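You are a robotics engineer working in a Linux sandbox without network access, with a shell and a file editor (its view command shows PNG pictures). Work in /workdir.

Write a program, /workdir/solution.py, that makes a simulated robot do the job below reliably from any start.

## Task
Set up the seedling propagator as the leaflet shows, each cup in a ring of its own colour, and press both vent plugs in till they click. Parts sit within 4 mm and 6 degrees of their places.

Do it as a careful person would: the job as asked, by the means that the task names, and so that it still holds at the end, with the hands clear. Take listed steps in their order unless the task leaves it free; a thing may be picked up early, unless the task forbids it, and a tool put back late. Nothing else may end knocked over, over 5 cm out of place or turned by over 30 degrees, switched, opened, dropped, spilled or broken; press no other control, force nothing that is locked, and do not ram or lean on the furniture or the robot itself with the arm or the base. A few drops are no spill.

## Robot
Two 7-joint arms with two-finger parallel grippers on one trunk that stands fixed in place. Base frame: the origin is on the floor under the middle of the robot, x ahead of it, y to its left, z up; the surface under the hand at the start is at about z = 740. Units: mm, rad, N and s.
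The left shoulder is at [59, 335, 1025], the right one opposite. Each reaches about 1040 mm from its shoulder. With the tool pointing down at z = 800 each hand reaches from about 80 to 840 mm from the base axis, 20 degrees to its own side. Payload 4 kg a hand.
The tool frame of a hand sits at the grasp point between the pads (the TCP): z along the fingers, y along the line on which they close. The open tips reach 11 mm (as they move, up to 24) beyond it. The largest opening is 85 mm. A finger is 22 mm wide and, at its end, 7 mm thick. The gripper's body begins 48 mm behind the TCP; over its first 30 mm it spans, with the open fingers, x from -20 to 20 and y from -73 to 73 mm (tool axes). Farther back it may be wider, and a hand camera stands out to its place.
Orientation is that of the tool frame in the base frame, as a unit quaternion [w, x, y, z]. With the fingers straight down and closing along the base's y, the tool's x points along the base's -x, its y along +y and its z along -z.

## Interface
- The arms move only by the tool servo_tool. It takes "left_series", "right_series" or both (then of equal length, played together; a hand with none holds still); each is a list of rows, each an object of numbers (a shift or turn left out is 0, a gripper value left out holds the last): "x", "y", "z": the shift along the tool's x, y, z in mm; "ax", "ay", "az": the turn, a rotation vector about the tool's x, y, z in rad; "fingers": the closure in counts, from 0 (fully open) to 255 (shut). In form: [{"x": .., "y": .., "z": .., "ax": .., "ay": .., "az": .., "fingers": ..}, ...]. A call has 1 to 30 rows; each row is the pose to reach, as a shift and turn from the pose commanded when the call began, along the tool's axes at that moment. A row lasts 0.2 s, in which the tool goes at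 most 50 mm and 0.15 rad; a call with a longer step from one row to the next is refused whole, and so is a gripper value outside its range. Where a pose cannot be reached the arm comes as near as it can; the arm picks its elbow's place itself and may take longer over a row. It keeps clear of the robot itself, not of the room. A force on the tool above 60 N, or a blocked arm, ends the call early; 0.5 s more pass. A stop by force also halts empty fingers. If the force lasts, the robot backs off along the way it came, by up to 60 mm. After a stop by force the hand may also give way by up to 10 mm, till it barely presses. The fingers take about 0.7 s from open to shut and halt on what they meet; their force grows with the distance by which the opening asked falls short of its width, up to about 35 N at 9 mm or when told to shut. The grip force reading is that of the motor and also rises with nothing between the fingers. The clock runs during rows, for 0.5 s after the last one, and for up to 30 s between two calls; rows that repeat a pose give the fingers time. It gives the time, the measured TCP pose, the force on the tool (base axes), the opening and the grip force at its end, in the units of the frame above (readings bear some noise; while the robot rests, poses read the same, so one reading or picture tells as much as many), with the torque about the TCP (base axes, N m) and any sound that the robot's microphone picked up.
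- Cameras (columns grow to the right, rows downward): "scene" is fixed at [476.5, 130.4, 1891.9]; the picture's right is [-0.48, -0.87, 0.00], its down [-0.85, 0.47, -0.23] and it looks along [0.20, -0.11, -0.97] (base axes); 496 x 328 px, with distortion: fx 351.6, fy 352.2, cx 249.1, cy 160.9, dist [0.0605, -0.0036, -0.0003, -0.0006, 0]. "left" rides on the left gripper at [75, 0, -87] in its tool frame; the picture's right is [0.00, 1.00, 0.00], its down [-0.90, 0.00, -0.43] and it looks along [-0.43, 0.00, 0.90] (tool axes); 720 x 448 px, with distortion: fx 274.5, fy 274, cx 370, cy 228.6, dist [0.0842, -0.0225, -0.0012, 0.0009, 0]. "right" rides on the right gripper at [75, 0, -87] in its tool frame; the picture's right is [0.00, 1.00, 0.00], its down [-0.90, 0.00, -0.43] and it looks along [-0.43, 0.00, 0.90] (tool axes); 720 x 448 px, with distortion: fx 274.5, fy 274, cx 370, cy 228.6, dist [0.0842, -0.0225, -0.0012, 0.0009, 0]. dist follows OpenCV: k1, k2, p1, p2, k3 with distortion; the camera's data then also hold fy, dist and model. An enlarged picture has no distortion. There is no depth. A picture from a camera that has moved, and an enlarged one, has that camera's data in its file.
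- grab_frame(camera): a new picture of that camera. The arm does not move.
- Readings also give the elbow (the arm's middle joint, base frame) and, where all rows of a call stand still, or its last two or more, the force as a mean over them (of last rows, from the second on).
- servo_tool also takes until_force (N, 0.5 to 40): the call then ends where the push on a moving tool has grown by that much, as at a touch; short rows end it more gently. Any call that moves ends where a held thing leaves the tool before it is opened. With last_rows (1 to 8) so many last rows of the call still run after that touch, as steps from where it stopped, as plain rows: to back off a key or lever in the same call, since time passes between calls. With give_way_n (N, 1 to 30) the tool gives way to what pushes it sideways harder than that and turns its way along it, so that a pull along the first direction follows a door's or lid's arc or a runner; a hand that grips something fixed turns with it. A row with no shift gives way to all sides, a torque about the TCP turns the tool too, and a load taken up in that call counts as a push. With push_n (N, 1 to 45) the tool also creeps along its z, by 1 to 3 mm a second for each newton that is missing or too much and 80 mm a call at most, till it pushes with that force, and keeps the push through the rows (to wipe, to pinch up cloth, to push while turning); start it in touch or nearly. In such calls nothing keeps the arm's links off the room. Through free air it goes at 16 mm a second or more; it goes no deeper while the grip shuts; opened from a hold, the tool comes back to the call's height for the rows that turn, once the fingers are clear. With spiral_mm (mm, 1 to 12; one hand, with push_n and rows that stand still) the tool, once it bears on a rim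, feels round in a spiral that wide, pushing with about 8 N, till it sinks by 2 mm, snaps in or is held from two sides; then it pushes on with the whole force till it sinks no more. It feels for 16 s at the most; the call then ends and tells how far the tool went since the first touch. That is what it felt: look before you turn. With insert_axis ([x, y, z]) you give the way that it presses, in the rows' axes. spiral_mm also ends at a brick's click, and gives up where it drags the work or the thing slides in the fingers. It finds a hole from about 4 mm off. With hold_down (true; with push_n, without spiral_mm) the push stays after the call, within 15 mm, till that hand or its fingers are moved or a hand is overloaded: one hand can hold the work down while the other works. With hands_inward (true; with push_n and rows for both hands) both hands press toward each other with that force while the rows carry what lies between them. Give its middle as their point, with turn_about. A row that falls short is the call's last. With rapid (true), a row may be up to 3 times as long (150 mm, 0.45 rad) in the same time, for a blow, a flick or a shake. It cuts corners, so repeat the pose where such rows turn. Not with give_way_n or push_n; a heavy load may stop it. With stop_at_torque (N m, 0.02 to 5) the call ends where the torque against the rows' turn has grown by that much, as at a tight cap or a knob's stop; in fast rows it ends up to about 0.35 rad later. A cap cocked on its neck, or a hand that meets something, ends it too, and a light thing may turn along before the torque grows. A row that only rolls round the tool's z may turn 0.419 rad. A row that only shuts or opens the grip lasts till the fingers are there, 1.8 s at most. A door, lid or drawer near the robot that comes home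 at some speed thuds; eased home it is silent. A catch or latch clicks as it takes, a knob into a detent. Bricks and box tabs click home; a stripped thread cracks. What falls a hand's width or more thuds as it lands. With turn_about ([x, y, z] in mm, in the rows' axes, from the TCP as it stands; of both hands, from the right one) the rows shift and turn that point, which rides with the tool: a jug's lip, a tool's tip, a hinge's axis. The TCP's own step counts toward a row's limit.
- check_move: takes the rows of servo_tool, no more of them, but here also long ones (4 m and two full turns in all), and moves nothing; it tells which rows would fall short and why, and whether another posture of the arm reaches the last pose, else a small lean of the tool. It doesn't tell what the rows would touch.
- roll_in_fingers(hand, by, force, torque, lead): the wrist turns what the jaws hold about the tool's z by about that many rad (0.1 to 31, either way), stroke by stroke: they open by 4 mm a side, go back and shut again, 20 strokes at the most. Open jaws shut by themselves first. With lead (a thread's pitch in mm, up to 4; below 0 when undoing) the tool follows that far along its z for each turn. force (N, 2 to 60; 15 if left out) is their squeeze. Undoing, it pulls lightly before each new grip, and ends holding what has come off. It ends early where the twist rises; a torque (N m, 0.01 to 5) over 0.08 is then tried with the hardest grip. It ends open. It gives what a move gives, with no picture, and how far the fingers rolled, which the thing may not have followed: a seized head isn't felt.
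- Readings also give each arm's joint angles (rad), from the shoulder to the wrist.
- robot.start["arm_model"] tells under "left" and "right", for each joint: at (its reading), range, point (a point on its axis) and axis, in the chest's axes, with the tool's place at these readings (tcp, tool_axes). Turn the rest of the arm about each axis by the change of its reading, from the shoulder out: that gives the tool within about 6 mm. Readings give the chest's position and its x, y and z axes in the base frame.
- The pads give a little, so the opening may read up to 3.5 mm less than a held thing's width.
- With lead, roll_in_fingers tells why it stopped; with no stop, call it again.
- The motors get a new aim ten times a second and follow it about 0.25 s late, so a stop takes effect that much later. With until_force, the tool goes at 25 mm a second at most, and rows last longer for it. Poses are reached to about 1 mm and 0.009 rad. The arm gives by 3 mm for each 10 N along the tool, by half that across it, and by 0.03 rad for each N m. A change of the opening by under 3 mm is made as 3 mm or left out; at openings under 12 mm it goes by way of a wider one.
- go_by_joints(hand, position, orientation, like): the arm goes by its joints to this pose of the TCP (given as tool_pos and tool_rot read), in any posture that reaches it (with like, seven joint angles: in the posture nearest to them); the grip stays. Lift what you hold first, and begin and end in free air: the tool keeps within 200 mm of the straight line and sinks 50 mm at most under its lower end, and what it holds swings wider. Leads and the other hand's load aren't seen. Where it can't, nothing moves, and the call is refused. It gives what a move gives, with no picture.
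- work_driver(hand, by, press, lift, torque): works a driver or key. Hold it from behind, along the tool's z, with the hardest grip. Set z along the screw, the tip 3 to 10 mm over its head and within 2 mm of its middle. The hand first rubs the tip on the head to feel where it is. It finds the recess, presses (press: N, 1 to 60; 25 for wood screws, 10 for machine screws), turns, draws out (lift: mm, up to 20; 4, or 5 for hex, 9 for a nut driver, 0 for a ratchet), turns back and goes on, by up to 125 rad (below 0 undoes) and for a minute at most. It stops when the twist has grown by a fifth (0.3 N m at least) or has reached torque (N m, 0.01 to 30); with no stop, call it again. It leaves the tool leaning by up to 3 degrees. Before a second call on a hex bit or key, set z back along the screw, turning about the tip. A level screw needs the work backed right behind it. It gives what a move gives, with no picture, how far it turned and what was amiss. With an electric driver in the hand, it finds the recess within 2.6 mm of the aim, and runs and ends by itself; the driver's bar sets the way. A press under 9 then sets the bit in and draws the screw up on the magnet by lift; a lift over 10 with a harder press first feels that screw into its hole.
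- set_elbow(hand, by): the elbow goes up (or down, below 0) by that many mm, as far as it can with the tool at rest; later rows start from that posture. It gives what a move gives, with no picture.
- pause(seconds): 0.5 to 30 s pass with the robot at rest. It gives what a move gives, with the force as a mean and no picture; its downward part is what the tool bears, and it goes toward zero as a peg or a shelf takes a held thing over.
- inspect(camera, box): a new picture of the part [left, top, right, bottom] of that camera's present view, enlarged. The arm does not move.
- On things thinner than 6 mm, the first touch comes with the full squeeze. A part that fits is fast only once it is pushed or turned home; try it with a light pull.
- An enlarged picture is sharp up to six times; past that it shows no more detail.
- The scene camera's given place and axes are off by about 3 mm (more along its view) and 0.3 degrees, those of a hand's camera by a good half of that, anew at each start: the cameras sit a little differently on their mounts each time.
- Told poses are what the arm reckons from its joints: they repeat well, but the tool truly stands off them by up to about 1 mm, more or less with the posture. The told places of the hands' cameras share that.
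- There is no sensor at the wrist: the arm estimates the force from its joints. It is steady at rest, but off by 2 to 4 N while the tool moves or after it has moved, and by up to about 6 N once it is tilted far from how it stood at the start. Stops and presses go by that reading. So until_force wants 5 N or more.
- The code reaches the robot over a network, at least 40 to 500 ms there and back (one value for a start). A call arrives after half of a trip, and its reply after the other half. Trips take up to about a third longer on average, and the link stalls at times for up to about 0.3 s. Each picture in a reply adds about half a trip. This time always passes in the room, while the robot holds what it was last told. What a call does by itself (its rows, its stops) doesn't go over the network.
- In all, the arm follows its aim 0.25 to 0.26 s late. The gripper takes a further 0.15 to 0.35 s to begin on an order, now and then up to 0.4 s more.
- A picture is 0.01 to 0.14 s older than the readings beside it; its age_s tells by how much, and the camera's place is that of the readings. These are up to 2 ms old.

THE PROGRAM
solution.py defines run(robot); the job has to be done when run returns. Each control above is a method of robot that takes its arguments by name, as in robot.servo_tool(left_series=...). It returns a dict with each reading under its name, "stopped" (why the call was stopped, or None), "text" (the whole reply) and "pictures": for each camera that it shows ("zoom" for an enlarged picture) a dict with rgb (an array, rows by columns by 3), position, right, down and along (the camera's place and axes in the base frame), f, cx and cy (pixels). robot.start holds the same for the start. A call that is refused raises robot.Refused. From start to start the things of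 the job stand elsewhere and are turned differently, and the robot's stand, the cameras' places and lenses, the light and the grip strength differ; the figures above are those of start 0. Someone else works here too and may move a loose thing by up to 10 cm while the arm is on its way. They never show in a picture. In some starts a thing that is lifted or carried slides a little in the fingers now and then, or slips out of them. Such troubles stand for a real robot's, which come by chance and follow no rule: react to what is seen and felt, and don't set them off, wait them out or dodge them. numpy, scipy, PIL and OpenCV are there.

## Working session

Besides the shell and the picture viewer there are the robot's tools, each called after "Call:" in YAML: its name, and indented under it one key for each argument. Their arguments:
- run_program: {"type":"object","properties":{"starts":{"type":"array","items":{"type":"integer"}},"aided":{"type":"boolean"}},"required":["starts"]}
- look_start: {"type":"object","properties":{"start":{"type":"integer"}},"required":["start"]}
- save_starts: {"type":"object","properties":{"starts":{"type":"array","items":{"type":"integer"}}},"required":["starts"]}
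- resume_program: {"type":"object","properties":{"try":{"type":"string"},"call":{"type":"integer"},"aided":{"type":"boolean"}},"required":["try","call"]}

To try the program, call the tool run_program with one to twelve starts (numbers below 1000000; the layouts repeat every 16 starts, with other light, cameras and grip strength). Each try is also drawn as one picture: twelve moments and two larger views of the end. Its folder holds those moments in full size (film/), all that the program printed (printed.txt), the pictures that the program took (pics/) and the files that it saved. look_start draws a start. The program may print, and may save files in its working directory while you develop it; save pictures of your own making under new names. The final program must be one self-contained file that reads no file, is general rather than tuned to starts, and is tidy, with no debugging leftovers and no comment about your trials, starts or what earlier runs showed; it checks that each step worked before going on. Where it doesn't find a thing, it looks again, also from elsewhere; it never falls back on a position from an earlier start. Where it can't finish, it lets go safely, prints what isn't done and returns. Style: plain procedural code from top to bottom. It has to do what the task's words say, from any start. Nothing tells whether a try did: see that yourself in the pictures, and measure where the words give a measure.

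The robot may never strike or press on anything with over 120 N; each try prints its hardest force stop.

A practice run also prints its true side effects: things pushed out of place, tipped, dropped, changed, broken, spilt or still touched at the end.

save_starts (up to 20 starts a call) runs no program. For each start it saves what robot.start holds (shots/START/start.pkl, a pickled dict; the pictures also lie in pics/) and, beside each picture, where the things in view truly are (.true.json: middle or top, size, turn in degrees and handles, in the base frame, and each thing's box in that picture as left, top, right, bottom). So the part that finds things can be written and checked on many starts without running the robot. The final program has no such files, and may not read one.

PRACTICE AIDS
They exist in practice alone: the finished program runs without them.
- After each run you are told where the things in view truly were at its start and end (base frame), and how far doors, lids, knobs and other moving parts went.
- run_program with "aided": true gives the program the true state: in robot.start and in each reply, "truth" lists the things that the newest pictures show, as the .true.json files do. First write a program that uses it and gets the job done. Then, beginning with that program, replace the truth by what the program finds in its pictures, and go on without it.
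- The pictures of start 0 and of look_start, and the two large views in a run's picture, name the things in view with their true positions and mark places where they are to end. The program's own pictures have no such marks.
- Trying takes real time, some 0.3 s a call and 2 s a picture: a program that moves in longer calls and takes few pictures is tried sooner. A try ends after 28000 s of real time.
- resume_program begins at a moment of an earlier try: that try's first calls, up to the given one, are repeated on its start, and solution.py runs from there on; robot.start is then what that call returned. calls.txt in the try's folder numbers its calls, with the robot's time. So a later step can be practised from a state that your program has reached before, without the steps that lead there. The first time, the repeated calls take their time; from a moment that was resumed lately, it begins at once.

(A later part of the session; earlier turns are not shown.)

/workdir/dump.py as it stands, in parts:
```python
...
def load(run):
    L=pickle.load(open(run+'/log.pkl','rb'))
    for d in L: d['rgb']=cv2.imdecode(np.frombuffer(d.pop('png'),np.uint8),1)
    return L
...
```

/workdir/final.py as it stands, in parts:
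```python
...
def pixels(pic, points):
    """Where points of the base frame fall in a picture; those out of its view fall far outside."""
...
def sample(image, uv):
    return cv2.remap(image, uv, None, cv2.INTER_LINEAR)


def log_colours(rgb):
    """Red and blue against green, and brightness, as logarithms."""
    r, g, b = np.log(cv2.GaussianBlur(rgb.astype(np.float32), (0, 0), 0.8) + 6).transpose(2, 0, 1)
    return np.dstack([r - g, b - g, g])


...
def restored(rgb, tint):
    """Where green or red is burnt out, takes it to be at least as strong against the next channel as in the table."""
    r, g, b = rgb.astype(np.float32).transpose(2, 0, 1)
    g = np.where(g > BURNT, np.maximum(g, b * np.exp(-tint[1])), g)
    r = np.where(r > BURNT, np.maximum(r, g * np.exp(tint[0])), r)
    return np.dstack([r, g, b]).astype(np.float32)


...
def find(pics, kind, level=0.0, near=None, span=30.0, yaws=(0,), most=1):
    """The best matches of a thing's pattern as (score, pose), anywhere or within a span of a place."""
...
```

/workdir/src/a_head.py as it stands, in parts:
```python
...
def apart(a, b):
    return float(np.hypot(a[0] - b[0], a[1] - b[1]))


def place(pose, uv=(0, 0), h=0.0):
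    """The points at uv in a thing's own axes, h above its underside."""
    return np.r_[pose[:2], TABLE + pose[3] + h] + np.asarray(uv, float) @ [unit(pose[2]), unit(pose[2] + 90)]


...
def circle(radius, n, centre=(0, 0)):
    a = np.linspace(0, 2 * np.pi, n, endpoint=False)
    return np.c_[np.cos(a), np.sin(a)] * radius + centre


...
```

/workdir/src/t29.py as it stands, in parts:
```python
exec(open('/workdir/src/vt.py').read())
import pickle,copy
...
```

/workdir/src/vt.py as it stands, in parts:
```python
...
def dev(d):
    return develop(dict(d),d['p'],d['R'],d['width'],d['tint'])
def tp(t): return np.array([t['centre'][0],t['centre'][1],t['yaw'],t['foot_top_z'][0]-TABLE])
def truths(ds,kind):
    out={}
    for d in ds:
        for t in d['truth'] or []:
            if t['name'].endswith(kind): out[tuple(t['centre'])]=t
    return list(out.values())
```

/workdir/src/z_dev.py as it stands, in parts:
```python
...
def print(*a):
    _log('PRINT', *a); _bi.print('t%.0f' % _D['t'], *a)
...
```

```bash
cd /workdir; cat src/c_world.py src/d_motion.py
```

```text
# ---------------------------------------------------------------- what stands where

def things(*kinds):
    return [thing for thing in S['things'] if thing['kind'] in kinds]


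def the(kind):
    return things(kind)[0]


def fitted(kind):
    return [thing for thing in things(kind) if thing['slot'] is not None]


def open_slots(kind):
    taken = [thing['slot'] for thing in fitted(kind)]
    return [slot for slot in range(len(STEPS[kind][1])) if slot not in taken]


def slot_pose(kind, slot):
    _, places, level = STEPS[kind]
    base = the('base')['pose']
    return np.r_[place(base, places[slot])[:2], base[2], level]


def slot_colour(kind, slot):
    return S['rings'][slot] if kind == 'cup' else None


def set_base(pose):
    """Notes where the base is, and with it all that has been fitted."""
    base = the('base')
    base['pose'] = np.r_[pose[:2], base['pose'][2] + wrap(pose[2] - base['pose'][2], 180), 0]
    for thing in S['things']:
        if thing['slot'] is not None:
            thing['pose'] = slot_pose(thing['kind'], thing['slot'])


def on_table(points):
    return within(the('table')['pose'], points, 595, 345)


def blocks_of(some):
    """Things as blocks: x, y, yaw, half sizes, rounding and top of each."""
    rows = [(*place(thing['pose'], (u, v))[:2], thing['pose'][2], *size, TABLE + thing['pose'][3] + top)
            for thing in some for u, v, *size, top in SHAPES[thing['kind']]]
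    return np.array(rows, float).reshape(-1, 7)


def blocks(but=None):
    """All that a hand has to keep off."""
    return blocks_of(thing for thing in S['things'] if thing is not but)


def sightings(pics, part, near=None, span=None, but=None):
    """Parts of a kind, upright or fallen, that the pictures show where nothing else is known to be; the clearest first."""
    base, matches = the('base')['pose'], []
    levels = (0, STEPS[part][2]) if near is None or within(base, near, 150, 115) else (0,)
    for kind, level in product([part] + [kind for kind in FALLEN if FALLEN[kind] == part], levels):
        yaws = (0,) if kind in ROUND else range(-180, 0, 3) if kind in BIG else range(0, 360, 6 if but else 15)
        where = (base, 150) if level and near is None else (near, span)
        matches += [(score, kind, pose) for score, pose in find(pics, kind, level, *where, yaws, most=12)
                    if score > 0.3 and within(base, pose, 130, 95) == (level > 0)]
    found = []
    for score, kind, pose in sorted(matches, key=lambda match: -match[0]):
        core = place(pose, 0.6 * underside(kind), 0.6 * height(kind))
        if on_table(pose) and gaps(core, np.vstack([blocks(but), blocks_of(found)])).min() > 0:
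            found.append(dict(kind=kind, pose=pose, colour=own_colour(pics, kind, pose), slot=None, score=score))
    return found


def missing(pics, thing):
    """Whether a fitted part ought to be in plain view, and isn't there."""
    covers = [cover['kind'] for cover in things(*BIG) if cover['pose'][3] > 0]
    exposed = 'plug' if 'dome' in covers else 'cup' if 'deck' in covers else 'leg'
    return thing['kind'] == exposed and thing['slot'] is not None and not shows(pics, exposed, thing['pose'])


def list_loose(pics, parts):
    """Lists as many parts as are still needed; sightings that a close look didn't bear out come last."""
    for part in parts:
        if open_slots(part):
            seen = sorted(sightings(pics, part), key=lambda thing: thing['score'] < 0.7 and any(
                apart(thing['pose'], spot) < 35 for spot in S['empty']))
            S['things'] += seen[:len(open_slots(part))]


def take_stock(pics):
    """Lists anew all that isn't fitted yet."""
    for kind in ('table', 'leaflet', 'base'):
        yaws = range(-180, 0, 3) if kind == 'base' else range(-130, -49, 2)
        poses = [pose for score, pose in find(pics, kind, yaws=yaws, most=10)
                 if score > 0.3 and (kind == 'table' or on_table(place(pose, (0, 150 if kind == 'leaflet' else 0))))]
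        if not things(kind):
            if not poses:
                raise Mishap('the %s was not found' % kind)
            S['things'].append(dict(kind=kind, pose=poses[0], slot=None))
        elif poses and kind == 'base':
            set_base(poses[0])
        elif poses:
            the(kind)['pose'] = poses[0]
    S['things'] = things('table', 'leaflet', 'base') + [thing for part in STEPS for thing in fitted(part)]
    list_loose(pics, BIG)
    S['things'] = [thing for thing in S['things'] if not missing(pics, thing)]
    for pic, dome in product(pics, things('dome')):
        if dome['pose'][3] == 0:
            # Its clear walls look much like metal.
            hide(pic, np.vstack([place(dome['pose'], frame(127, 92), h) for h in (0, 105)]))
    list_loose(pics, ROUND)


def stray_in(pic, near):
    """The kind of a part that the picture clearly shows where none is known to be."""
    for part in STEPS:
        for seen in sightings([pic], part, near, 200) if open_slots(part) else ():
            if seen['score'] > 0.7 and all(apart(seen['pose'], thing['pose']) > 20 for thing in things(part)):
                return part
    return None


def locate(pic, kind, pose, span):
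    """The exact pose of a thing that stands within a span of where it was; None if the picture doesn't show it."""
    yaws = (0,) if kind in ROUND else pose[2] + np.arange(-30, 31, 3)
    rough = find([pic], kind, pose[3], pose, span, yaws)[0][1]
    match, exact = max((fit(pic, kind, start, 6.0) for start in (pose, rough)), key=lambda result: result[0])
    return np.r_[exact[:3], pose[3]] if match > CLEAR_MATCH else None


def lens_scale(pics):
    """By how much a camera's focal length is off: with the right one, its pictures agree on where the round parts are."""
    scales = np.arange(0.97, 1.03, 0.001)
    discord = 50 * abs(scales - 1)
    for thing in things(*ROUND):
        places = []
        for pic in pics:
            match, pose = fit(pic, thing['kind'], thing['pose'], 9.0)
            ray = place(pose, h=EDGES[thing['kind']][:, 4].mean()) - pic['position']
            rays = ray + np.outer(scales - 1, pic['along']) * (ray @ pic['along'])
            if match > 0.3:
                places.append(pic['position'] + rays * ray[2] / rays[:, 2:])
        if places:
            discord += np.linalg.norm(places - np.mean(places, 0), axis=-1).sum(0)
    return scales[discord.argmin()]


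# ---------------------------------------------------------------- moving

def tool(hand):
    """The measured place and axes of a hand."""
    w, x, y, z = S['now'][hand + '_tool_rot']
    return np.array(S['now'][hand + '_tool_pos']), Rotation.from_quat([x, y, z, w]).as_matrix()


def stance(hand):
    """The measured station of a hand."""
    p, R = tool(hand)
    return np.r_[p, np.degrees(np.arctan2([R[0, 1], R[2, 0]], [-R[1, 1], -R[2, 2]]))]


def opening(hand):
    return S['now'][hand + '_gripper_width']


def closure(width):
    return int(round(np.interp(width, [0, 8.8, 18.3, 35.3, 52.3, 68.5, 85], [255, 230, 200, 150, 100, 50, 0])))


def servo(hand, rows, **options):
    """Plays rows; gives why they were stopped, if they were."""
    S['now'] = S['robot'].servo_tool(**{hand + '_series': rows}, **options)
    S['heard'] += str(S['now'].get('heard') or '')
    return S['now']['stopped']


def row(p, R, to_p, to_R):
    """The row that leads from one place and set of axes to another."""
    step = np.r_[R.T @ (to_p - p), Rotation.from_matrix(R.T @ to_R).as_rotvec()]
    return dict(zip(('x', 'y', 'z', 'ax', 'ay', 'az'), step.tolist()))


def fingers(hand, width):
    servo(hand, [dict(fingers=closure(width))])


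def sweep(a, b, step):
    """The stations from a to b. The wrist goes straight, which keeps it within reach."""
    def stations(n):
        line = np.linspace(a, b, n + 1)
        line[:, :2] += (np.linspace(wrist(a), wrist(b), n + 1) - [wrist(station) for station in line])[:, :2]
        return line
    pace = np.linalg.norm(np.diff(stations(8)[:, :3], axis=0), axis=1).max()
    return list(stations(int(max(8 * pace / step, np.linalg.norm(b[3:] - a[3:]) / 7)) + 1)[1:])


def course(start, stations, step):
    """The stations, a step apart at most, of a way through some."""
    path = [start]
    for station in stations:
        path += sweep(path[-1], station, step)
    return path[1:]


def move(hand, *stations, width=None, step=35.0, **options):
    """Takes a hand through the stations. Only a move that feels its way may end short of them."""
    path = course(stance(hand), stations, step) + ([] if options else [stations[-1]])
    grip = {} if width is None else dict(fingers=closure(width))
    p, R = tool(hand)
    for first in range(0, len(path), 25):
        part = path[first:first + 25]
        stopped = servo(hand, [dict(row(p, R, station[:3], axes(station)), **grip) for station in part], **options)
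        p, R = part[-1][:3], axes(part[-1])
        if options and stopped:
            return
        if stopped or np.linalg.norm(tool(hand)[0] - p) > 15:
            raise Mishap('the %s hand did not get through: %s' % (hand, stopped or 'it fell short'))


def settle(hand, station):
    """Takes a hand to a station as exactly as it goes."""
    for _ in range(3):
        miss = stance(hand) - station
        if np.hypot(*miss[:2]) < 0.6 and abs(miss[2]) < 3 and np.abs(miss[3:]).max() < 0.3:
            break
        move(hand, station, step=20)


def feel_down(hand, station, step, force):
    """Lowers a hand to a station, or till it touches; gives how far above the station it is then."""
    move(hand, station, step=step, until_force=force)
    return stance(hand)[2] - station[2]


def clearance(stations, points, solid):
    return min(gaps(station[:3] + points @ axes(station).T, solid).min(initial=99) for station in stations)


def route(hand, a, b, points, solid):
    """A way from a to b for points of the tool frame, high enough to pass over any loose part: its clearance, its stations."""
    floor = TABLE + 105 - min((points @ axes(end).T)[:, 2].min() for end in (a, b))
    best = (-1.0, [])
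    for rise, back in sorted(patch(range(0, 241, 30), (0, 70, 140, 210)), key=sum):
        via = [shifted(end, max(floor + rise - end[2], 0), d) for end, d in ((a, 0), (a, back), (b, back), (b, 0))]
        path = course(via[0], via[1:], 25)
        if all(270 < np.linalg.norm(arm(hand, station)) < REACH + 8 for station in via + path):
            gap = clearance(path[1:], points, solid)
            if gap > best[0] + 1:
                best = (gap, (via if back else via[::3]) + [b])
            if gap > 24:
                break
    return best


def hand_outline(hand):
    """Points of a hand and of its load, in the tool frame."""
    points = tool_points(round(opening(hand)) if S['load'] else 85)[::3]
    return np.vstack([points, S['load']['outline']]) if S['load'] else points


def elbow_room(hand):
    return gaps(np.array([S['now'][hand + '_elbow']]), blocks_of(things('table'))).min(initial=999)


def travel(hand, station):
    """Takes a hand to a station round all that is known; an empty one opens. Near the wall it minds its elbow."""
    load = S['load']
    gap, stations = route(hand, stance(hand), station, hand_outline(hand), blocks(load and load['thing']))
    if gap < 5:
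        raise Mishap('there is no free way for the %s hand' % hand)
    path = course(stance(hand), stations, 32)
    while path:
        count = int(np.clip((elbow_room(hand) - 40) / 30, 3, 24))
        move(hand, *path[:count], width=None if load else 85)
        path = path[count:]
        if elbow_room(hand) < 165:
            S['now'] = S['robot'].set_elbow(hand=hand, by=40)


def parking(hand):
    return np.array([500.0, 390 * SIDE[hand], 1080, 0, 5])


def park(hand):
    unwind(hand)
    if np.linalg.norm(stance(hand) - parking(hand)) > 20:
        travel(hand, parking(hand))


def get_ready(hand):
    """Gets the other hand out of a hand's way."""
    park('left' if hand == 'right' else 'right')
    unwind(hand)


def unfold(hand):
    """Turns a hand's camera to the front, the way round that its last joint allows."""
    model = S['robot'].start['arm_model'][hand]
    way = float(np.sign(model['at'][6] * model['axis'][6][2]))
    servo(hand, [dict(az=0.14 * way), dict(az=0.28 * way)])
    spot = (480.0, 300 * SIDE[hand], 1020)
    move(hand, np.r_[spot, 150 * way, 0], np.r_[spot, 0, 0], parking(hand), width=85)


def unwind(hand):
    """Brings an arm with an empty hand into its plain posture, high above the table, if its joints have wound up."""
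    joints = S['now'][hand + '_joint angles']
    if (np.abs(joints[::2]) < (2.0, 2.0, 1.75, 2.4)).all() and joints[1] > 0 and elbow_room(hand) > 85:
        return
    station = np.array([640.0, 280 * SIDE[hand], 1090, 0, 50])
    with suppress(Mishap):
        travel(hand, station)
    if stance(hand)[2] > TABLE + 240:
        x, y, z, w = Rotation.from_matrix(axes(station)).as_quat().tolist()
        S['now'] = S['robot'].go_by_joints(hand=hand, position=station[:3].tolist(), orientation=[w, x, y, z], like=PLAIN_POSTURE)


def shoot(hand):
    pic = S['robot'].grab_frame(camera=hand)['pictures'][hand]
    scale = S['lens'].get(hand, 1.0)
    return dict(pic, f=pic['f'] * scale, fy=pic.get('fy', pic['f']) * scale), *tool(hand), opening(hand)


def look(hand):
    return develop(*shoot(hand), S['tint'][hand])


def survey():
    """Looks over the whole table with both hands, each time from other places."""
    dx, dy = circle(45, 5)[S['surveys'] % 5] if S['surveys'] else (0, 0)
    S['surveys'] += 1
    pics = {}
    for hand, side in SIDE.items():
        get_ready(hand)
        shots = []
        for x, y, z, tilt in ((510, 350, 1020, 17), (740, 350, 1050, 47), (560, 60, 1020, 30)):
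            travel(hand, np.array([x + dx, y * side - 40 + dy, z, 0, tilt]))
            shots.append(shoot(hand))
        S['tint'][hand] = table_tint([shot[0] for shot in shots])
        pics[hand] = [develop(*shot, S['tint'][hand]) for shot in shots]
    take_stock(pics['left'] + pics['right'])
    S['lens'] = S['lens'] or {hand: lens_scale(pics[hand]) for hand in SIDE}
```

```bash
cd /workdir; cat src/e_plan.py
```

```text
# ---------------------------------------------------------------- planning

# How parts are held: their width there, how high and how far behind their middle the fingertips' lower edge is, the
# openings before and in the grip, the hand's headings from the part's yaw (any, if none) and its tilts, the best first.
# A fallen part is stood up on its foot by a change of the hand's tilt, the lean.
TILTS = (35, 40, 30, 45, 25, 50, 55, 60, 65)
LEG = dict(width=15, low=17, behind=4, wide=38, shut=0, tilts=TILTS)
CUP = dict(width=45, low=35.5, behind=3, wide=63, shut=41, tilts=TILTS)
PLUG = dict(width=26, low=6.5, behind=3, wide=46, shut=0, tilts=TILTS)
DECK = dict(width=50, low=7.5, behind=2, wide=70, shut=0, tilts=TILTS, turns=(90, 270))
DOME = dict(width=60, low=108.5, behind=2, wide=80, shut=0, tilts=TILTS, turns=(90, 270))
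GRIPS = {
    'leg': [LEG], 'cup': [CUP], 'plug': [PLUG], 'deck': [DECK], 'dome': [DOME],
    'fallen leg': [dict(LEG, low=2.5, behind=-3, wide=31, turns=(180,), tilts=(60, 65), lean=-97, foot=(-23.8, 11.6)),
                   dict(LEG, low=2.5, behind=-3, wide=31, turns=(0,), tilts=(-30, -35), lean=97, foot=(-23.8, 11.6))],
    'fallen cup': [dict(CUP, low=12, behind=-4, wide=66, turns=(180,), tilts=(55, 60, 50, 65, 45), lean=-77, foot=(-40.4, 14.1)),
                   dict(CUP, low=12, behind=-4, wide=66, turns=(0,), tilts=(-20, -25, -15, -30, -10), lean=77, foot=(-40.4, 14.1))],
}
# Grips that serve to put a part down elsewhere, turned the way that its own grip needs.
DETOUR_GRIPS = {
    'deck': [DECK, dict(DECK, width=6, behind=6, wide=26, turns=(0, 180))],
    'dome': [DOME, dict(DOME, width=12, behind=6, wide=32, turns=(0, 180))],
    'fallen leg': [dict(LEG, low=2.5, behind=behind, wide=31, turns=(turn,)) for turn, behind in ((0, 3), (180, -1))],
    'fallen cup': [dict(CUP, low=12, behind=behind, wide=66, turns=(turn,)) for turn, behind in ((0, 3), (180, 1))],
}


def gripped(grip, tilt):
    """Where the middle of a gripped part's underside is in the tool frame."""
    edge = (np.copysign(11, -tilt), 0, tip(grip['width']))
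    return edge + (grip['behind'], 0, -grip['low']) @ axes(np.array([0, 0, 0, 0, tilt]))


def foot(pose, grip):
    """The point of a gripped part that is set down on its goal."""
    u, h = grip.get('foot', (0, 0))
    return place(pose, (u, 0), h)


def effort(hand, station, width, solid):
    """How awkward a station is: turned far, near the end of the arm's reach, on the other side, or close to things."""
    line = arm(hand, station)
    near, far = np.linalg.norm(line), np.linalg.norm(line + up(110))
    turn = abs(wrap(station[3] - np.degrees(np.arctan2(line[1], line[0]))))
    across = max(-station[1] * SIDE[hand], 0)
    if far > REACH or near < 300 or turn > 125 or across > 290:
        return np.inf
    gap = gaps(station[:3] + tool_points(width) @ axes(station).T, solid)
    crowded = (0.5 * np.maximum(12 - gap, 0) + 20 * np.maximum(2 - gap, 0)).sum()
    return turn / 30 * (1 + max(400 - near, 0) / 60) + max(far - 680, 0) / 15 + across / 200 + crowded


def easiest(hand, pose, turns, tilt, middle, width, solid):
    """The least effort with which a hand holds a part at a pose, and the station for it."""
    if turns:
        headings = wrap(pose[2] + np.array(turns))
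    else:
        headings = np.degrees(np.arctan2(pose[1] - 335 * SIDE[hand], pose[0])) + np.arange(-90, 91, 10)
    stations = [holding(pose, az, tilt, middle) for az in headings]
    return min(((effort(hand, station, width, solid), station) for station in stations), key=lambda pair: pair[0])


def plans(kind, pose, goal, grips, solid):
    """The ways in which one hand takes a part from a pose to a goal, the easiest first. Those tried in vain count as harder."""
    found = []
    for hand, grip in product(SIDE, grips):
        for rank, tilt in enumerate(grip['tilts']):
            first, take = easiest(hand, pose, grip.get('turns'), tilt, gripped(grip, tilt), grip['wide'], solid)
            if first < 60:
                second, put = easiest(hand, goal, None if 'lean' in grip else grip.get('turns'), tilt + grip.get('lean', 0),
                                      (foot(pose, grip) - take[:3]) @ axes(take), grip['width'] + 8, solid)
                tries = sum(np.abs(take - other).max() < 12 for other in S['tried'])
                found.append(dict(effort=first + second + 0.55 * rank + 2 * tries, hand=hand, grip=grip, take=take, put=put,
                                  goal=goal, outline=(place(pose, underside(kind)) - take[:3]) @ axes(take)))
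    return sorted((plan for plan in found if plan['effort'] < 100), key=lambda plan: plan['effort'])


def passable(plan, solid):
    points = np.vstack([tool_points(plan['grip']['width'])[::3], plan['outline']])
    return route(plan['hand'], plan['take'], plan['put'], points, solid)[0] > 18


def free_spots(kind, near, yaws, solid):
    """Poses on the table with room for a part; those near a place and not turned far from the first yaw come first."""
    spots = [np.r_[place(the('table')['pose'], uv)[:2], yaw, 0]
             for uv in patch(range(-480, 481, 30), range(-270, 91, 30)) for yaw in yaws]
    spots.sort(key=lambda spot: apart(spot, near) / 100 + abs(spot[2] - yaws[0]) / 30)
    return (spot for spot in spots if on_table(place(spot, underside(kind))) and gaps(place(spot, underside(kind)), solid).min() > 30)


def detour(kind, pose, goal, solid):
    """A plan to put a part down on a free spot from which a hand takes it to its goal, or stands it up, with ease."""
    yaws = (180 if kind in FALLEN else goal[2]) + np.array([0, 1, -1, 2, -2, 3, -3, 4, -4]) * (25 if kind in FALLEN else 15)
    pairs = ((first, second) for spot in islice(free_spots(kind, pose, yaws, solid), 1500)
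             for first in plans(kind, pose, spot, DETOUR_GRIPS[kind], solid)[:1]
             for second in plans(kind, spot, spot if kind in FALLEN else goal, GRIPS[kind], solid)[:1] if second['effort'] < 7)
    pairs = sorted(islice(pairs, 100), key=lambda pair: pair[0]['effort'] + pair[1]['effort'])
    return next((first for first, second in pairs[:30] if passable(first, solid) and passable(second, solid)), None)


def plan_for(thing, goal):
    """How to move a part next: to its goal (a fallen one to a free spot, upright) or, if it lies badly, to a better spot first."""
    kind, pose, solid = thing['kind'], thing['pose'], blocks(thing)
    goals = islice(free_spots(FALLEN[kind], pose, (0,), solid), 0, 60, 6) if kind in FALLEN else [goal]
    options = sorted((plan for goal in goals for plan in plans(kind, pose, goal, GRIPS[kind], solid)), key=lambda plan: plan['effort'])
    askew = kind in BIG and pose[3] > 0
    plan = None if askew else next((plan for plan in options[:30] if passable(plan, solid)), None)
    if kind in DETOUR_GRIPS and (plan is None or plan['effort'] > 9):
        other = detour(kind, pose, goal, solid)
        if other and (plan is None or other['effort'] < plan['effort'] + 3):
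            return other
    return plan


def candidates(kind):
    """The loose parts of a kind with their slots, in the order in which to take them.

    Fallen ones and those in the base already go first; the others are paired with the slots from right to left.
    """
    def slots_for(colour):
        return sorted((slot for slot in open_slots(kind) if slot_colour(kind, slot) == colour),
                      key=lambda slot: slot_pose(kind, slot)[1])
    parts = sorted((thing for thing in things(kind) if thing['slot'] is None), key=lambda thing: thing['pose'][1])
    pairs = [(thing, None) for thing in things(*FALLEN) if FALLEN[thing['kind']] == kind]
    pairs += [(part, min(slots_for(part['colour']), key=lambda slot: apart(slot_pose(kind, slot), part['pose'])))
              for part in parts if part['pose'][3] > 2 and slots_for(part['colour'])]
    for slot in open_slots(kind):
        colour = slot_colour(kind, slot)
        fitting = [part for part in parts if part['colour'] == colour]
        if fitting:
            pairs.append((fitting[min(slots_for(colour).index(slot), len(fitting) - 1)], slot))
    return pairs + [(part, open_slots(kind)[0]) for part in parts if not slots_for(part['colour'])]


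def choose(kind):
    """The part to move next, its slot (None if it is only to be put down better) and the plan. Those hemmed in wait."""
    options = []
    for thing, slot in candidates(kind):
        goal = None if slot is None else slot_pose(kind, slot)
        plan = plan_for(thing, goal)
        if plan:
            options.append((thing, slot if plan['goal'] is goal else None, plan))
            if plan['effort'] < 15:
                break
    if not options:
        raise Mishap('no %s was found within reach' % kind)
    thing, slot, plan = min(options, key=lambda option: option[2]['effort'])
    S['tried'].append(plan['take'])
    return thing, slot, plan
```

```bash
cd /workdir; cat src/f_job.py; cat src/z_dev.py; cat src/x_low.py
```

```text
# ---------------------------------------------------------------- the job

# Bringing a part in: how far above and short of its place it is looked at, from how high the hand feels its way down,
# how much too high it is on a rim, and how far aside its seat is sought then.
LANDINGS = {
    'leg': dict(rise=50, back=52, feel=12, rim=3.2, seek=1.8),
    'deck': dict(rise=30, back=60, feel=18, rim=6.5, seek=2.5),
    'cup': dict(rise=95, back=55, feel=40, rim=9.5, seek=4.0),
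    'dome': dict(rise=90, back=0, feel=20, rim=4.5, seek=2.0),
    'plug': dict(rise=30, back=40, feel=12, rim=6.0, seek=2.0),
}
HOLES = {'leg': 'socket', 'plug': 'vent'}
SEEK = [(0, 0), (-1, 0), (1, 0), (0, 1), (0, -1), (-1, 1), (1, -1), (-1, -1), (1, 1)]


def viewpoint(hand, station, kind):
    """From where a hand sees what it grips at a station."""
    view = shifted(station, 125, 70) if kind in BIG else shifted(station, 110, 30)
    line = arm(hand, view)
    view[:3] -= line * max(1 - REACH / np.linalg.norm(line), 0)
    return view


def examine(thing, plan):
    """Takes a close look at a loose part and brings its entry up to date; tells whether the plan still suits it."""
    hand, kind, before = plan['hand'], thing['kind'], thing['pose']
    travel(hand, viewpoint(hand, plan['take'], kind))
    pic = look(hand)
    if kind not in BIG:
        seen = sightings([pic], FALLEN.get(kind, kind), before, 45, thing)
        if not seen or seen[0]['score'] < 0.4:
            S['empty'].append(before)
            raise Mishap('the %s is not where it was' % kind)
        thing.update(seen[0])
    if thing['kind'] not in FALLEN:
        pose = locate(pic, thing['kind'], thing['pose'], 15)
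        if pose is None or not shows([pic], thing['kind'], pose):
            raise Mishap('the %s is not where it was' % kind)
        thing.update(pose=pose, colour=own_colour([pic], thing['kind'], pose))
    stray = not S['wary'] and stray_in(pic, before)
    if stray:
        S['wary'] = True
        raise Mishap('a %s has been moved' % stray)
    return thing['kind'] == kind and apart(thing['pose'], before) < 20 and abs(wrap(thing['pose'][2] - before[2])) < 35


def holds(hand, grip):
    return max(grip['width'] - 3.6, grip['shut'] + 1.3) < opening(hand) < grip['width'] + 4


def pick(thing, plan):
    """Grips a part and lifts it a little."""
    hand, grip, kind, pose = plan['hand'], plan['grip'], thing['kind'], thing['pose']
    az, tilt = plan['take'][3:]
    az += min((wrap(pose[2] + turn - az) for turn in grip.get('turns', ())), key=abs, default=0)
    take = holding(pose, az, tilt, gripped(grip, tilt))
    rise = height(kind) - grip['low'] + 8
    while rise < 90 and clearance([shifted(take, rise)], tool_points(grip['wide']), blocks(thing)) < 8:
        rise += 10
    move(hand, shifted(take, 100), shifted(take, rise), width=grip['wide'])
    if feel_down(hand, take, 10, 8) > (3 if pose[3] == 0 else 10):
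        raise Mishap('something is in the way at the ' + kind)
    match, seen = (1.0, pose) if kind in FALLEN else fit(look(hand), kind, pose)
    if match < CLEAR_MATCH or apart(seen, pose) > 4:
        raise Mishap('the %s is not between the fingers' % kind)
    fingers(hand, grip['shut'])
    if not holds(hand, grip):
        raise Mishap('the %s was not gripped' % kind)
    p, R = tool(hand)
    S['load'] = dict(thing=thing, hand=hand, grip=grip, origin=stance(hand), middle=(foot(pose, grip) - p) @ R, up=R[2],
                     yaw=pose[2] - stance(hand)[3], outline=(place(pose, underside(kind)) - p) @ R,
                     bias=(place(pose) - place(seen)) @ R * (kind in BIG))
    move(hand, shifted(stance(hand), 25), step=13)


def load_pose():
    load = S['load']
    p, R = tool(load['hand'])
    x, y, z = p + R @ load['middle']
    return np.array([x, y, stance(load['hand'])[3] + load['yaw'], z - TABLE])


def check_load():
    load = S['load']
    if not holds(load['hand'], load['grip']):
        raise Mishap('the %s has slipped out' % load['thing']['kind'])


def measure_load(pic):
    """Measures how the part really sits in the fingers.

    The base is seen from farther off than a big part in the hand. The bias takes out what the camera's own error makes of that.
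    """
    load = S['load']
    match, pose = fit(pic, load['thing']['kind'], load_pose(), 7.0)
    if match < CLEAR_MATCH:
        raise Mishap('the %s sits badly in the fingers' % load['thing']['kind'])
    p, R = tool(load['hand'])
    low = load['grip']['low']
    load.update(middle=(place(pose, h=low) - p) @ R - low * load['up'] + load['bias'], yaw=pose[2] - stance(load['hand'])[3])


def load_station(goal, like):
    """The station, turned much like another, at which the part in the hand has a given pose."""
    load = S['load']
    turn = wrap(goal[2] - load['yaw'] - like[3], 180) if load['thing']['kind'] in BIG else 0
    return holding(goal, like[3] + turn, like[4], load['middle'])


def let_go():
    load = S['load']
    load['thing']['pose'], S['load'] = load_pose(), None
    fingers(load['hand'], load['grip']['width'] + 8)
    move(load['hand'], shifted(stance(load['hand']), 70), step=20)


def put_down(thing, plan):
    """Sets the part in the hand down on the table."""
    hand, station = plan['hand'], load_station(plan['goal'], plan['put'])
    travel(hand, shifted(station, 25))
    check_load()
    feel_down(hand, shifted(station, -4 if 'lean' in plan['grip'] else -1), 4, 5)
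    let_go()
    thing['pose'][3] = 0


def hover(hand, station, kind):
    """Carries the part to near a station, where the camera sees both it and its place."""
    landing, points, solid = LANDINGS[kind], hand_outline(hand), blocks(S['load']['thing'])
    for rise in range(landing['rise'], 130, 8):
        near = shifted(station, rise, landing['back'])
        if clearance(sweep(near, shifted(station, rise), 20) + [near], points, solid) > 9:
            break
    travel(hand, near)
    check_load()


def find_carrier(pic, kind):
    """Measures what a kind of part is set on, and so where the base is."""
    carrier = the(STEPS[kind][0])
    pose = locate(pic, carrier['kind'], carrier['pose'], 110)
    if pose is None:
        raise Mishap('the %s is not where it was' % carrier['kind'])
    set_base(pose)


def sight_base(plan, kind):
    """Measures the base and checks what is in it while the hand is still empty: a big part will hide it."""
    hand = plan['hand']
    travel(hand, shifted(plan['put'], TABLE + 145 - plan['put'][2], 2 * plan['put'][4] - 15))
    pic = look(hand)
    find_carrier(pic, kind)
    if any(missing([pic], thing) for thing in S['things']):
        raise Mishap('a fitted part is gone')


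def aim(hand, kind, slot, like):
    """Brings the part in the hand near its slot and measures both; gives the station that seats it."""
    for attempt in range(3):
        expected = slot_pose(kind, slot)
        hover(hand, load_station(expected, like), kind)
        pic = look(hand)
        measure_load(pic)
        if kind == 'deck':
            hide(pic, place(load_pose(), frame(113, 78), 3))
        find_carrier(pic, kind)
        goal = slot_pose(kind, slot)
        if apart(goal, expected) < 8:
            if kind in BIG and attempt == 0:
                goal = expected if kind == 'deck' else (goal + expected) / 2
            if kind in HOLES:
                goal[:2] = fit(pic, HOLES[kind], np.r_[goal[:3], the(STEPS[kind][0])['pose'][3]], 4.5)[1][:2]
            return load_station(goal, like)
    raise Mishap('the place for the %s does not keep still' % kind)


def touch_down(hand, station, kind):
    """Sets the part down at a station from a little above; gives how much too high it stays."""
    feel = LANDINGS[kind]['feel']
    lift = station[2] + feel - stance(hand)[2]
    if lift > 3:
        move(hand, shifted(stance(hand), lift), step=10)
    settle(hand, shifted(station, feel))
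    check_load()
    return feel_down(hand, shifted(station, -1), 3, 5)


def seek_seat(hand, station, kind):
    """Sets a part down; where it lands too high, tries all round for the deepest spot."""
    landing = LANDINGS[kind]
    spots, heights = [station + np.r_[aside, 0, 0, 0] * landing['seek'] for aside in SEEK], []
    for spot in spots:
        heights.append(touch_down(hand, spot, kind))
        if heights[-1] < landing['rim'] or np.ptp(heights) > 4:
            break
    if heights[-1] > min(heights) + 1:
        touch_down(hand, spots[np.argmin(heights)], kind)


def seat_dome(hand, station):
    """Sets the dome down inside the base's rim. Where it catches it swings toward that side, and is tried the other way."""
    for _ in range(3):
        if touch_down(hand, station, 'dome') < LANDINGS['dome']['rim']:
            return
        swing = load_pose()[:2] - (station[:3] + axes(station) @ S['load']['middle'])[:2]
        station = station - np.r_[swing / np.linalg.norm(swing), 0, 0, 0] * LANDINGS['dome']['seek']
    raise Mishap('the dome stays on the rim')


def lower(hand, station, kind):
    """Lowers the part onto its seat."""
    move(hand, shifted(station, stance(hand)[2] - station[2]))
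    if feel_down(hand, shifted(station, LANDINGS[kind]['feel']), 10, 8) > 8:
        raise Mishap('something is in the way of the ' + kind)
    if kind == 'dome':
        seat_dome(hand, station)
    else:
        seek_seat(hand, station, kind)


def seated(hand, station, kind, slot):
    """Looks at a part that has been let go; gives the picture and the part's pose."""
    travel(hand, viewpoint(hand, station, kind))
    pic = look(hand)
    find_carrier(pic, kind)
    goal = slot_pose(kind, slot)
    pose = locate(pic, kind, goal, 12)
    if pose is None or not shows([pic], kind, pose) or apart(pose, goal) > (6 if kind == 'dome' else 4.5):
        raise Mishap('the %s does not sit in its place' % kind)
    return pic, pose


def press(hand, like, pose):
    """Presses a plug with the shut fingertips, harder and harder till it clicks."""
    top = holding(pose, *like[3:], gripped(dict(width=0, low=height('plug'), behind=0), like[4]))
    move(hand, shifted(top, 70), shifted(top, 30), width=0)
    move(hand, shifted(top, 6))
    feel_down(hand, shifted(top, -8), 3, 5)
    # A push straight down would shove the base away from the shoulder, as the arm gives.
    line = arm(hand, top) * (1, 1, 0)
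    way = up(-1) - 0.33 * line / np.linalg.norm(line)
    way = tool(hand)[1].T @ way / np.linalg.norm(way)
    for force in (20, 27, 33, 39, 45):
        if 'snap' not in S['heard']:
            servo(hand, [dict(z=0.0)] * 10, push_n=force, insert_axis=way.tolist())
    servo(hand, [dict(zip('xyz', (-back * way).tolist())) for back in (10, 20, 32, 45, 55, 55)])


def install(thing, slot, plan):
    """Sets the part in the hand in its slot, and checks it."""
    hand, kind = plan['hand'], thing['kind']
    station = aim(hand, kind, slot, plan['put'])
    S['heard'] = ''
    lower(hand, station, kind)
    let_go()
    pic, pose = seated(hand, station, kind, slot)
    if kind == 'deck':
        S['rings'] = [colour_at([pic], pose, 25.3, 6, uv) for uv in RINGS]
    if kind == 'plug':
        for _ in range(2):
            if 'snap' not in S['heard']:
                press(hand, station, pose)
                pic, pose = seated(hand, station, kind, slot)
        if 'snap' not in S['heard']:
            raise Mishap('the plug did not click')
    thing.update(slot=slot, pose=slot_pose(kind, slot))


def advance(kind):
    """Takes one part of a kind a step further; tells whether it is fitted now."""
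    thing, slot, plan = choose(kind)
    get_ready(plan['hand'])
    if kind in BIG and slot is not None:
        sight_base(plan, kind)
    if not examine(thing, plan) or slot is not None and thing['colour'] != slot_colour(kind, slot):
        return False
    pick(thing, plan)
    if slot is None:
        put_down(thing, plan)
        if thing['kind'] in FALLEN:
            survey()
        return False
    install(thing, slot, plan)
    S.update(wary=False, tried=[])
    return True


def withdraw():
    """Puts back what is held, lets go and lifts the hands clear."""
    load = S['load']
    if load and holds(load['hand'], load['grip']):
        try:
            travel(load['hand'], shifted(load['origin'], 40))
        except (Mishap, S['robot'].Refused) as why:
            print('Setting the part down where it is:', why)
        feel_down(load['hand'], shifted(stance(load['hand']), load['origin'][2] - stance(load['hand'])[2]), 10, 5)
        let_go()
    S['load'] = None
    for hand in SIDE:
        if stance(hand)[2] < TABLE + 240:
            fingers(hand, min(opening(hand) + 8, 85))
            with suppress(Mishap):
                move(hand, shifted(stance(hand), min(TABLE + 240 - stance(hand)[2], 110)), step=20)


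def assemble():
    """Fits the parts in the leaflet's order. After a mishap it surveys the table anew; it gives up when nothing helps."""
    setbacks, lost = 0, True
    for _ in range(60):
        try:
            if lost:
                withdraw()
                survey()
                lost = False
            kind = next((kind for kind in STEPS if open_slots(kind)), None)
            if kind is None or setbacks > 9:
                return
            setbacks = 0 if advance(kind) else setbacks + 1
        except (Mishap, S['robot'].Refused) as why:
            print('Looking again, as', why)
            setbacks, lost = setbacks + 1, True
            if setbacks > 10:
                return


def run(robot):
    S.update(robot=robot, now=robot.start, things=[], tint={}, lens={}, load=None, heard='', wary=False, tried=[], empty=[], surveys=0)
    try:
        for hand in SIDE:
            unfold(hand)
        assemble()
        withdraw()
        for hand in SIDE:
            park(hand)
    except (Mishap, robot.Refused) as why:
        print('Stopped, as', why)
    undone = ['%d %s(s) not fitted' % (len(open_slots(kind)), kind) for kind in STEPS if open_slots(kind)]
    print('Not done: ' + ', '.join(undone) if undone else 'The propagator is set up.')


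# ======== development wrapper (not part of the final program)
import pickle as _pickle, builtins as _bi, time as _time, traceback as _tb
_OUT = open('log.txt', 'w'); _LOG = []; _D = dict(calls=0, truth=[], known={}, t=0, elbow=1e9, rel=None)
np.set_printoptions(precision=1, suppress=True, linewidth=220)
def name(k, c): return c + ' ' + k if c else k
def _log(*a): _bi.print(*a, file=_OUT, flush=True)
def print(*a):
    _log('PRINT', *a); _bi.print('t%.0f' % _D['t'], *a)
class _Stop(BaseException): pass
def _tp(t): return np.array([t['centre'][0], t['centre'][1], t['yaw'], t['foot_top_z'][0] - TABLE])
def _true(kind, pose):
    c = [t for t in _D['truth'] if t['name'].endswith('dome' if kind == 'vent' else 'base' if kind == 'socket' else kind)]
    if not c: return None
    ps = [(_tp(t), t['tilt']) for t in c]
    if kind == 'vent': ps = [(np.r_[place(p, uv)[:2], p[2:]], tl) for p, tl in ps for uv in VENTS]
    if kind == 'socket': ps = [(np.r_[place(p, uv)[:2], p[2:]], tl) for p, tl in ps for uv in SOCKETS]
    return min(ps, key=lambda p: apart(p[0], pose))
def _err(kind, pose):
    t = _true(kind, pose)
    if t is None: return ''
    e = pose - t[0]; e[2] = 0 if kind in ROUND + ('vent', 'socket') else wrap(e[2], 180)
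    return 'err %s tilt %s' % (e, t[1])
def _watch(r):
    if 'truth' not in r: return
    _D['truth'] = r['truth']; load = S.get('load')
    if load and 'left_tool_pos' in r:
        w, x, y, z = r[load['hand'] + '_tool_rot']; R = Rotation.from_quat([x, y, z, w]).as_matrix(); p = np.array(r[load['hand'] + '_tool_pos'])
        c = [t for t in r['truth'] if t['name'].endswith(load['thing']['kind'].split()[-1])]
        if c:
            t = min(c, key=lambda t: np.linalg.norm(t['centre'] - p)); rel = R.T @ (t['centre'] - p)
            if _D['rel'] is not None and (np.linalg.norm(rel - _D['rel'][0]) > 2.5 or abs(t['tilt'] - _D['rel'][1]) > 2):
                _log('SLID', t['name'], r['t'], 'tool frame', rel - _D['rel'][0], 'world', R @ (rel - _D['rel'][0]), 'tilt', t['tilt'], 'at', t['centre'])
            _D['rel'] = (rel, t['tilt'])
    elif not load: _D['rel'] = None
class _Proxy:
    def __init__(s, r): s._r = r; s.start = r.start; s.Refused = r.Refused
    def __getattr__(s, k):
        def call(**kw):
            _D['calls'] += 1
            if _D['calls'] > 1000: raise _Stop('call cap')
            st = [f.name for f in _tb.extract_stack()[:-1] if not f.name.startswith(('_', '<')) and f.name not in ('servo', 'shoot', 'run')]
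            st = [n for n in st if n not in ('assemble', 'advance', 'install')]; st = '/'.join(st[-4:])
            try: r = getattr(s._r, k)(**kw)
            except s.Refused as e:
                _log('REFUSED', st, e); raise
            _watch(r)
            if k == 'grab_frame':
                h = kw['camera']; pic = r['pictures'][h]; d = {a: b for a, b in pic.items() if a != 'rgb'}; p, R = tool(h); sn = stance(h)
                d.update(png=cv2.imencode('.png', pic['rgb'])[1].tobytes(), truth=r.get('truth'), tag=st + ' ' + _D.get('kind', ''), hand=h, p=p, R=R, width=opening(h), az=sn[3], tilt=sn[4], tint=S['tint'].get(h))
                _LOG.append(d); _log('  #%d pic %d %s' % (_D['calls'], len(_LOG) - 1, st))
            elif 't' in r:
                _D['t'] = r['t']; h = kw.get('hand') or ('left' if 'left_series' in kw else 'right')
                extra = [(a, r[a]) for a in r if a not in ('stopped', 'text', 't', 'chest position', 'chest axes', 'truth', 'pictures') and not a.startswith(('left_', 'right_', 'stopped')) and 'allow' not in a]
                _log('  #%d %.0f %s %s %s F%s w%.1f el%s q%s' % (_D['calls'], r['t'], st, h[0], r[h + '_tool_pos'], r[h + '_ft_force'], r[h + '_gripper_width'], [int(v) for v in r[h + '_elbow']], [round(v, 1) for v in r[h + '_joint angles']]), (r['stopped'] or '')[:110], str(extra)[:220] if extra else '')
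                if things('table'): _D['elbow'] = min(_D['elbow'], r['right_elbow'][1] - the('table')['pose'][1] + 612)
            return r
        return call
_fit = fit
def fit(pic, kind, pose, *a):
    m, q = _fit(pic, kind, pose, *a); _log('    fit %s %.2f %s %s' % (kind, m, q, _err(kind, q))); return m, q
_take_stock = take_stock
def take_stock(pics):
    _take_stock(pics)
    _log('STOCK', '; '.join('%s %s %s' % (name(t['kind'], t.get('colour')), t['pose'], t['slot'] if t['slot'] is not None else '%.2f' % t.get('score', 0)) for t in S['things']))
    if SURVEY_ONLY: raise _Stop('survey only')
_plan_for = plan_for
def plan_for(thing, goal):
    t0 = _time.process_time(); _D['kind'] = thing['kind']; p = _plan_for(thing, goal)
    if p is None: _log('PLAN none', thing['kind'], thing['pose'], '%.1fs' % (_time.process_time() - t0)); return p
    _log('PLAN', name(thing['kind'], thing['colour']), thing['pose'], '->', p['goal'], 'effort %.1f' % p['effort'], p['hand'], p['take'][3:], p['put'][3:], p['grip']['width'], '%.1fs' % (_time.process_time() - t0)); return p
_feel_down = feel_down
def feel_down(hand, station, step, force):
    v = _feel_down(hand, station, step, force); load = S['load']; txt = ''
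    if load and _D['truth'] and load['thing']['kind'] in STEPS:
        k = load['thing']['kind']; t = _true(k, load_pose()); c = _true(STEPS[k][0], load_pose())
        if t and c:
            g = min((np.r_[place(c[0], uv)[:2], c[0][2]] for uv in STEPS[k][1]), key=lambda g: apart(g, t[0]))
            txt = '%s true off %s yaw %.0f z %.0f tilt %s' % (k, t[0][:2] - g[:2], 0 if k in ROUND else wrap(t[0][2] - g[2], 180), t[0][3], t[1])
    _log('    FELT%d short %.1f miss %s %s' % (step, v, (stance(hand) - station)[:2], txt)); return v
_examine = examine
def examine(thing, plan):
    ok = _examine(thing, plan); _log('    EXAMINED', ok, thing['kind'], thing['colour'], thing['pose'], '%.2f' % thing['score']); return ok
_run = run
def _brief():
    out = []
    for t in _D['truth']:
        if t['tilt'] > 3: out.append('%s TILT %s at %s' % (t['name'], t['tilt'], t['centre']))
    return out
def run(robot):
    try: _run(_Proxy(robot))
    except _Stop as e: print('STOP', e)
    finally:
        _pickle.dump(_LOG, open('log.pkl', 'wb')); print('calls', _D['calls'], 'elbow-wall', round(_D['elbow']), 'lens', {h[0]: round(float(v), 3) for h, v in S['lens'].items()}, 'cpu', round(_time.process_time()), *_brief())
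_touch_down = touch_down
def touch_down(hand, station, kind):
    if kind == 'dome':
        lift = station[2] + 20 - stance(hand)[2]
        if lift > 3: move(hand, shifted(stance(hand), lift), step=10)
        settle(hand, shifted(station, 20)); look(hand)
        _LOG[-1].update(load_pose=load_pose(), base=the('base')['pose'].copy(), lens=S['lens'][hand])
    return _touch_down(hand, station, kind)
```

```bash
cd /workdir; cat src/vt.py; cat src/m.py; cat src/dump.py 2>/dev/null || cat dump.py; cat src/st.py; cat src/t32.py; cat ed.py src/ed.py 2>/dev/null
```

```text
import sys; sys.path.insert(0,'/workdir')
import numpy as np, cv2, time, glob
from dump import load, montage
np.set_printoptions(precision=1,suppress=True,linewidth=220)
exec(''.join(open(f).read() for f in sorted(glob.glob('/workdir/src/[a-f]_*.py'))))
RUNS=['008_start0','010_start2','010_start3','010_start6','010_start13']
def prep(run):
    L=load('/workdir/runs/'+run)
    tint={h:table_tint([d for d in L if d['hand']==h and 'survey' in d['tag']][:3]) for h in SIDE}
    for d in L: d['tint']=tint[d['hand']]
    return L
def dev(d):
    return develop(dict(d),d['p'],d['R'],d['width'],d['tint'])
def tp(t): return np.array([t['centre'][0],t['centre'][1],t['yaw'],t['foot_top_z'][0]-TABLE])
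def truths(ds,kind):
    out={}
    for d in ds:
        for t in d['truth'] or []:
            if t['name'].endswith(kind): out[tuple(t['centre'])]=t
    return list(out.values())
import sys; sys.path.insert(0,'/workdir')
from dump import *; import glob
ims=[];lab=[]
for a in sys.argv[1:]:
    r,ii=a.split(':'); L=load(glob.glob('/workdir/runs/'+r.replace('_','_start'))[0])
    for i in ii.split(','): ims.append(L[int(i)]['rgb']); lab.append('%s %s %s'%(r,i,L[int(i)]['tag']))
n=len(ims); cols=2 if n<=6 else 3 if n<=12 else 4
montage(ims,lab,cols,'/workdir/pics/m0.png',{2:1,3:0.7,4:0.5}[cols])
import pickle,sys,cv2,numpy as np
def load(run):
    L=pickle.load(open(run+'/log.pkl','rb'))
    for d in L: d['rgb']=cv2.imdecode(np.frombuffer(d.pop('png'),np.uint8),1)
    return L
def montage(ims,labels,cols,out,scale=1.0):
    ims=[cv2.resize(i,None,fx=scale,fy=scale,interpolation=cv2.INTER_AREA) if scale!=1 else i for i in ims]
    H=max(i.shape[0] for i in ims); W=max(i.shape[1] for i in ims)
    rows=(len(ims)+cols-1)//cols
    m=np.zeros((rows*H,cols*W,3),np.uint8)
    for k,i in enumerate(ims):
        r,c=divmod(k,cols); m[r*H:r*H+i.shape[0],c*W:c*W+i.shape[1]]=i[...,::-1]
        cv2.putText(m,labels[k],(c*W+3,r*H+14),0,0.5,(255,0,255),1)
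    cv2.imwrite(out,m)
if __name__=='__main__':
    import glob
    L=load(glob.glob('runs/'+sys.argv[1]+'*')[0])
    if len(sys.argv)==2: print([(i,d['tag']) for i,d in enumerate(L)])
    else:
        idx=[]
        for a in sys.argv[2:]:
            if ':' in a: x,y=a.split(':'); idx+=list(range(len(L)))[int(x or 0):int(y) if y else None]
            else: idx.append(int(a))
        n=len(idx); cols=2 if n<=4 else 3 if n<=12 else 4
        montage([L[i]['rgb'] for i in idx],['%d %s'%(i,L[i]['tag']) for i in idx],cols,'pics/m0.png',{2:1,3:0.7,4:0.5}[cols])
import re,sys,glob,collections,numpy as np
np.set_printoptions(precision=1,suppress=True,linewidth=200)
D=collections.defaultdict(list); diff=collections.defaultdict(list)
for f in sorted(g for a in sys.argv[1:] for g in glob.glob('/workdir/runs/%s*/log.txt'%a)):
    pics=[]; cur=None
    for l in open(f):
        m=re.match(r'  #\d+ pic (\d+) (\S+)',l)
        if m: cur=dict(tag=m[2].split('/')[0],fits={},i=m[1]); 
        if m and pics and cur['tag']=='pick' and pics[-1]['tag']=='pick' and int(pics[-1]['i'])==int(m[1])-1: cur['tag']='at'
        if m: pics.append(cur)
        m=re.match(r'    fit (\w+) ([\d.]+) \[(.*?)\] ?(?:err \[(.*?)\])?',l)
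        if m and (m[1] not in cur['fits'] or float(m[2])>cur['fits'][m[1]][0]): cur['fits'][m[1]]=(float(m[2]),np.array(m[4].split(),float) if m[4] else None)
    sight=None
    for p in pics:
        ks=list(p['fits'])
        for k in ks: D[p['tag'],'+'.join(ks),k].append((p['fits'][k][0],f.split('/')[-2][4:].replace('start','')+'#'+p['i']))
        e={k:v[1] for k,v in p['fits'].items() if v[1] is not None}
        if p['tag']=='sight_base': sight=e.get('base')
        if p['tag']=='aim' and len(e)>1:
            for k in ks[1:]: 
                if k in e and ks[0] in e: diff[ks[0],k].append((e[ks[0]]-e[k])[:3])
            if ks[0] in('deck','dome') and sight is not None: diff[ks[0],'sighted'].append((e[ks[0]]-sight)[:3])
for k in sorted(D):
    v=sorted(D[k]); print(k,len(v),'min %.2f (%s) 2nd %.2f med %.2f'%(*v[0],v[min(1,len(v)-1)][0],v[len(v)//2][0]))
for k,v in diff.items():
    v=np.array(v); print(k,len(v),'mean',v.mean(0),'sd',v.std(0),'max',np.abs(v).max(0))
exec(open('/workdir/src/t21.py').read().split("if __name__")[0])
from multiprocessing import Pool
def work(a):
    pics=survey_pics(*a); S['things']=[]; S['empty']=[]; take_stock(pics)
    np.set_printoptions(precision=3); t=' '.join(str(p['tint']) for p in pics[::3]); np.set_printoptions(precision=0)
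    return '%s %s\n  '%(a,t)+'; '.join('%s %s %s %.2f'%(t.get('colour') or '',t['kind'],t['pose'][:3],t.get('score',0)) for t in S['things'])
if __name__=='__main__':
    A=[(a.split(':')[0],int(a.split(':')[1])) for a in sys.argv[1:]]
    for l in Pool(2).imap(work,A): print(l,flush=True)
def sub(f,a,b):
    f='/workdir/src/'+f; s=open(f).read(); assert s.count(a)==1,(f,a,s.count(a)); open(f,'w').write(s.replace(a,b))
def cut(f,a,b,new=''):
    f='/workdir/src/'+f; s=open(f).read(); i=s.index(a); j=s.index(b,i); open(f,'w').write(s[:i]+new+s[j:])
```

```bash
cd /workdir; cat > src/t40.py <<'E'
exec(open('/workdir/src/vt.py').read())
import sys
for run in sys.argv[1:]:
    L=load('/workdir/runs/'+run.replace('_','_start'))
    for i,d in enumerate(L):
        if 'examine' in d['tag'] and 'plug' in d['tag'] and d['tint'] is not None:
            pic=dev(d)
            for t in truths([d],'plug'):
                pose=tp(t)
                if apart(pose,d['p'])>120: continue
                uv=pixels(pic,place(pose,circle(10.3,16),18)[None])
                rgb=sample(pic['rgb'],uv)[0]
                r2=restored(pic['rgb'],d['tint']); ab=sample(log_colours(r2),uv)[0][:,:2]-d['tint']
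                np.set_printoptions(precision=2)
                print(run,i,'rgb',np.median(rgb,0),'ab',np.median(ab,0),'tint',d['tint'],'score %.2f'%find([pic],'plug',pose[3],pose,10)[0][0])
E
OMP_NUM_THREADS=1 timeout 300 python3 src/t40.py 032_127 032_291 032_257 032_239 032_208 032_252 | cut -c1-200 | head -40
```

```text
032_127 105 rgb [255.  216.  145.5] ab [ 0.09 -0.22] tint [ 0.08 -0.17] score 0.27
032_127 112 rgb [255.  199.  132.5] ab [ 0.21 -0.29] tint [ 0.05 -0.11] score 0.71
032_127 117 rgb [238.5 140.5  85.5] ab [ 0.43 -0.32] tint [ 0.08 -0.18] score 0.99
032_291 63 rgb [253.  177.  119.5] ab [ 0.29 -0.22] tint [ 0.06 -0.16] score 0.90
032_291 68 rgb [238.  146.   89.5] ab [ 0.35 -0.26] tint [ 0.06 -0.16] score 1.00
032_257 57 rgb [229.5 140.   89.5] ab [ 0.44 -0.3 ] tint [ 0.04 -0.12] score 1.00
032_257 62 rgb [220.5 129.   83. ] ab [ 0.44 -0.28] tint [ 0.07 -0.14] score 1.00
032_239 58 rgb [233.5 136.   85. ] ab [ 0.38 -0.29] tint [ 0.09 -0.17] score 1.00
032_239 63 rgb [218.5 122.   72.5] ab [ 0.39 -0.24] tint [ 0.16 -0.23] score 1.00
032_208 57 rgb [232.5 127.   73.5] ab [ 0.44 -0.3 ] tint [ 0.12 -0.21] score 1.00
032_208 62 rgb [228.5 122.5  72.5] ab [ 0.46 -0.28] tint [ 0.14 -0.23] score 1.00
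032_252 57 rgb [219.5 127.5  76. ] ab [ 0.4  -0.25] tint [ 0.08 -0.19] score 1.00
032_252 62 rgb [208.5 114.5  66.5] ab [ 0.44 -0.28] tint [ 0.09 -0.19] score 0.99
032_252 70 rgb [207.5 115.5  69. ] ab [ 0.43 -0.27] tint [ 0.09 -0.19] score 0.99
```

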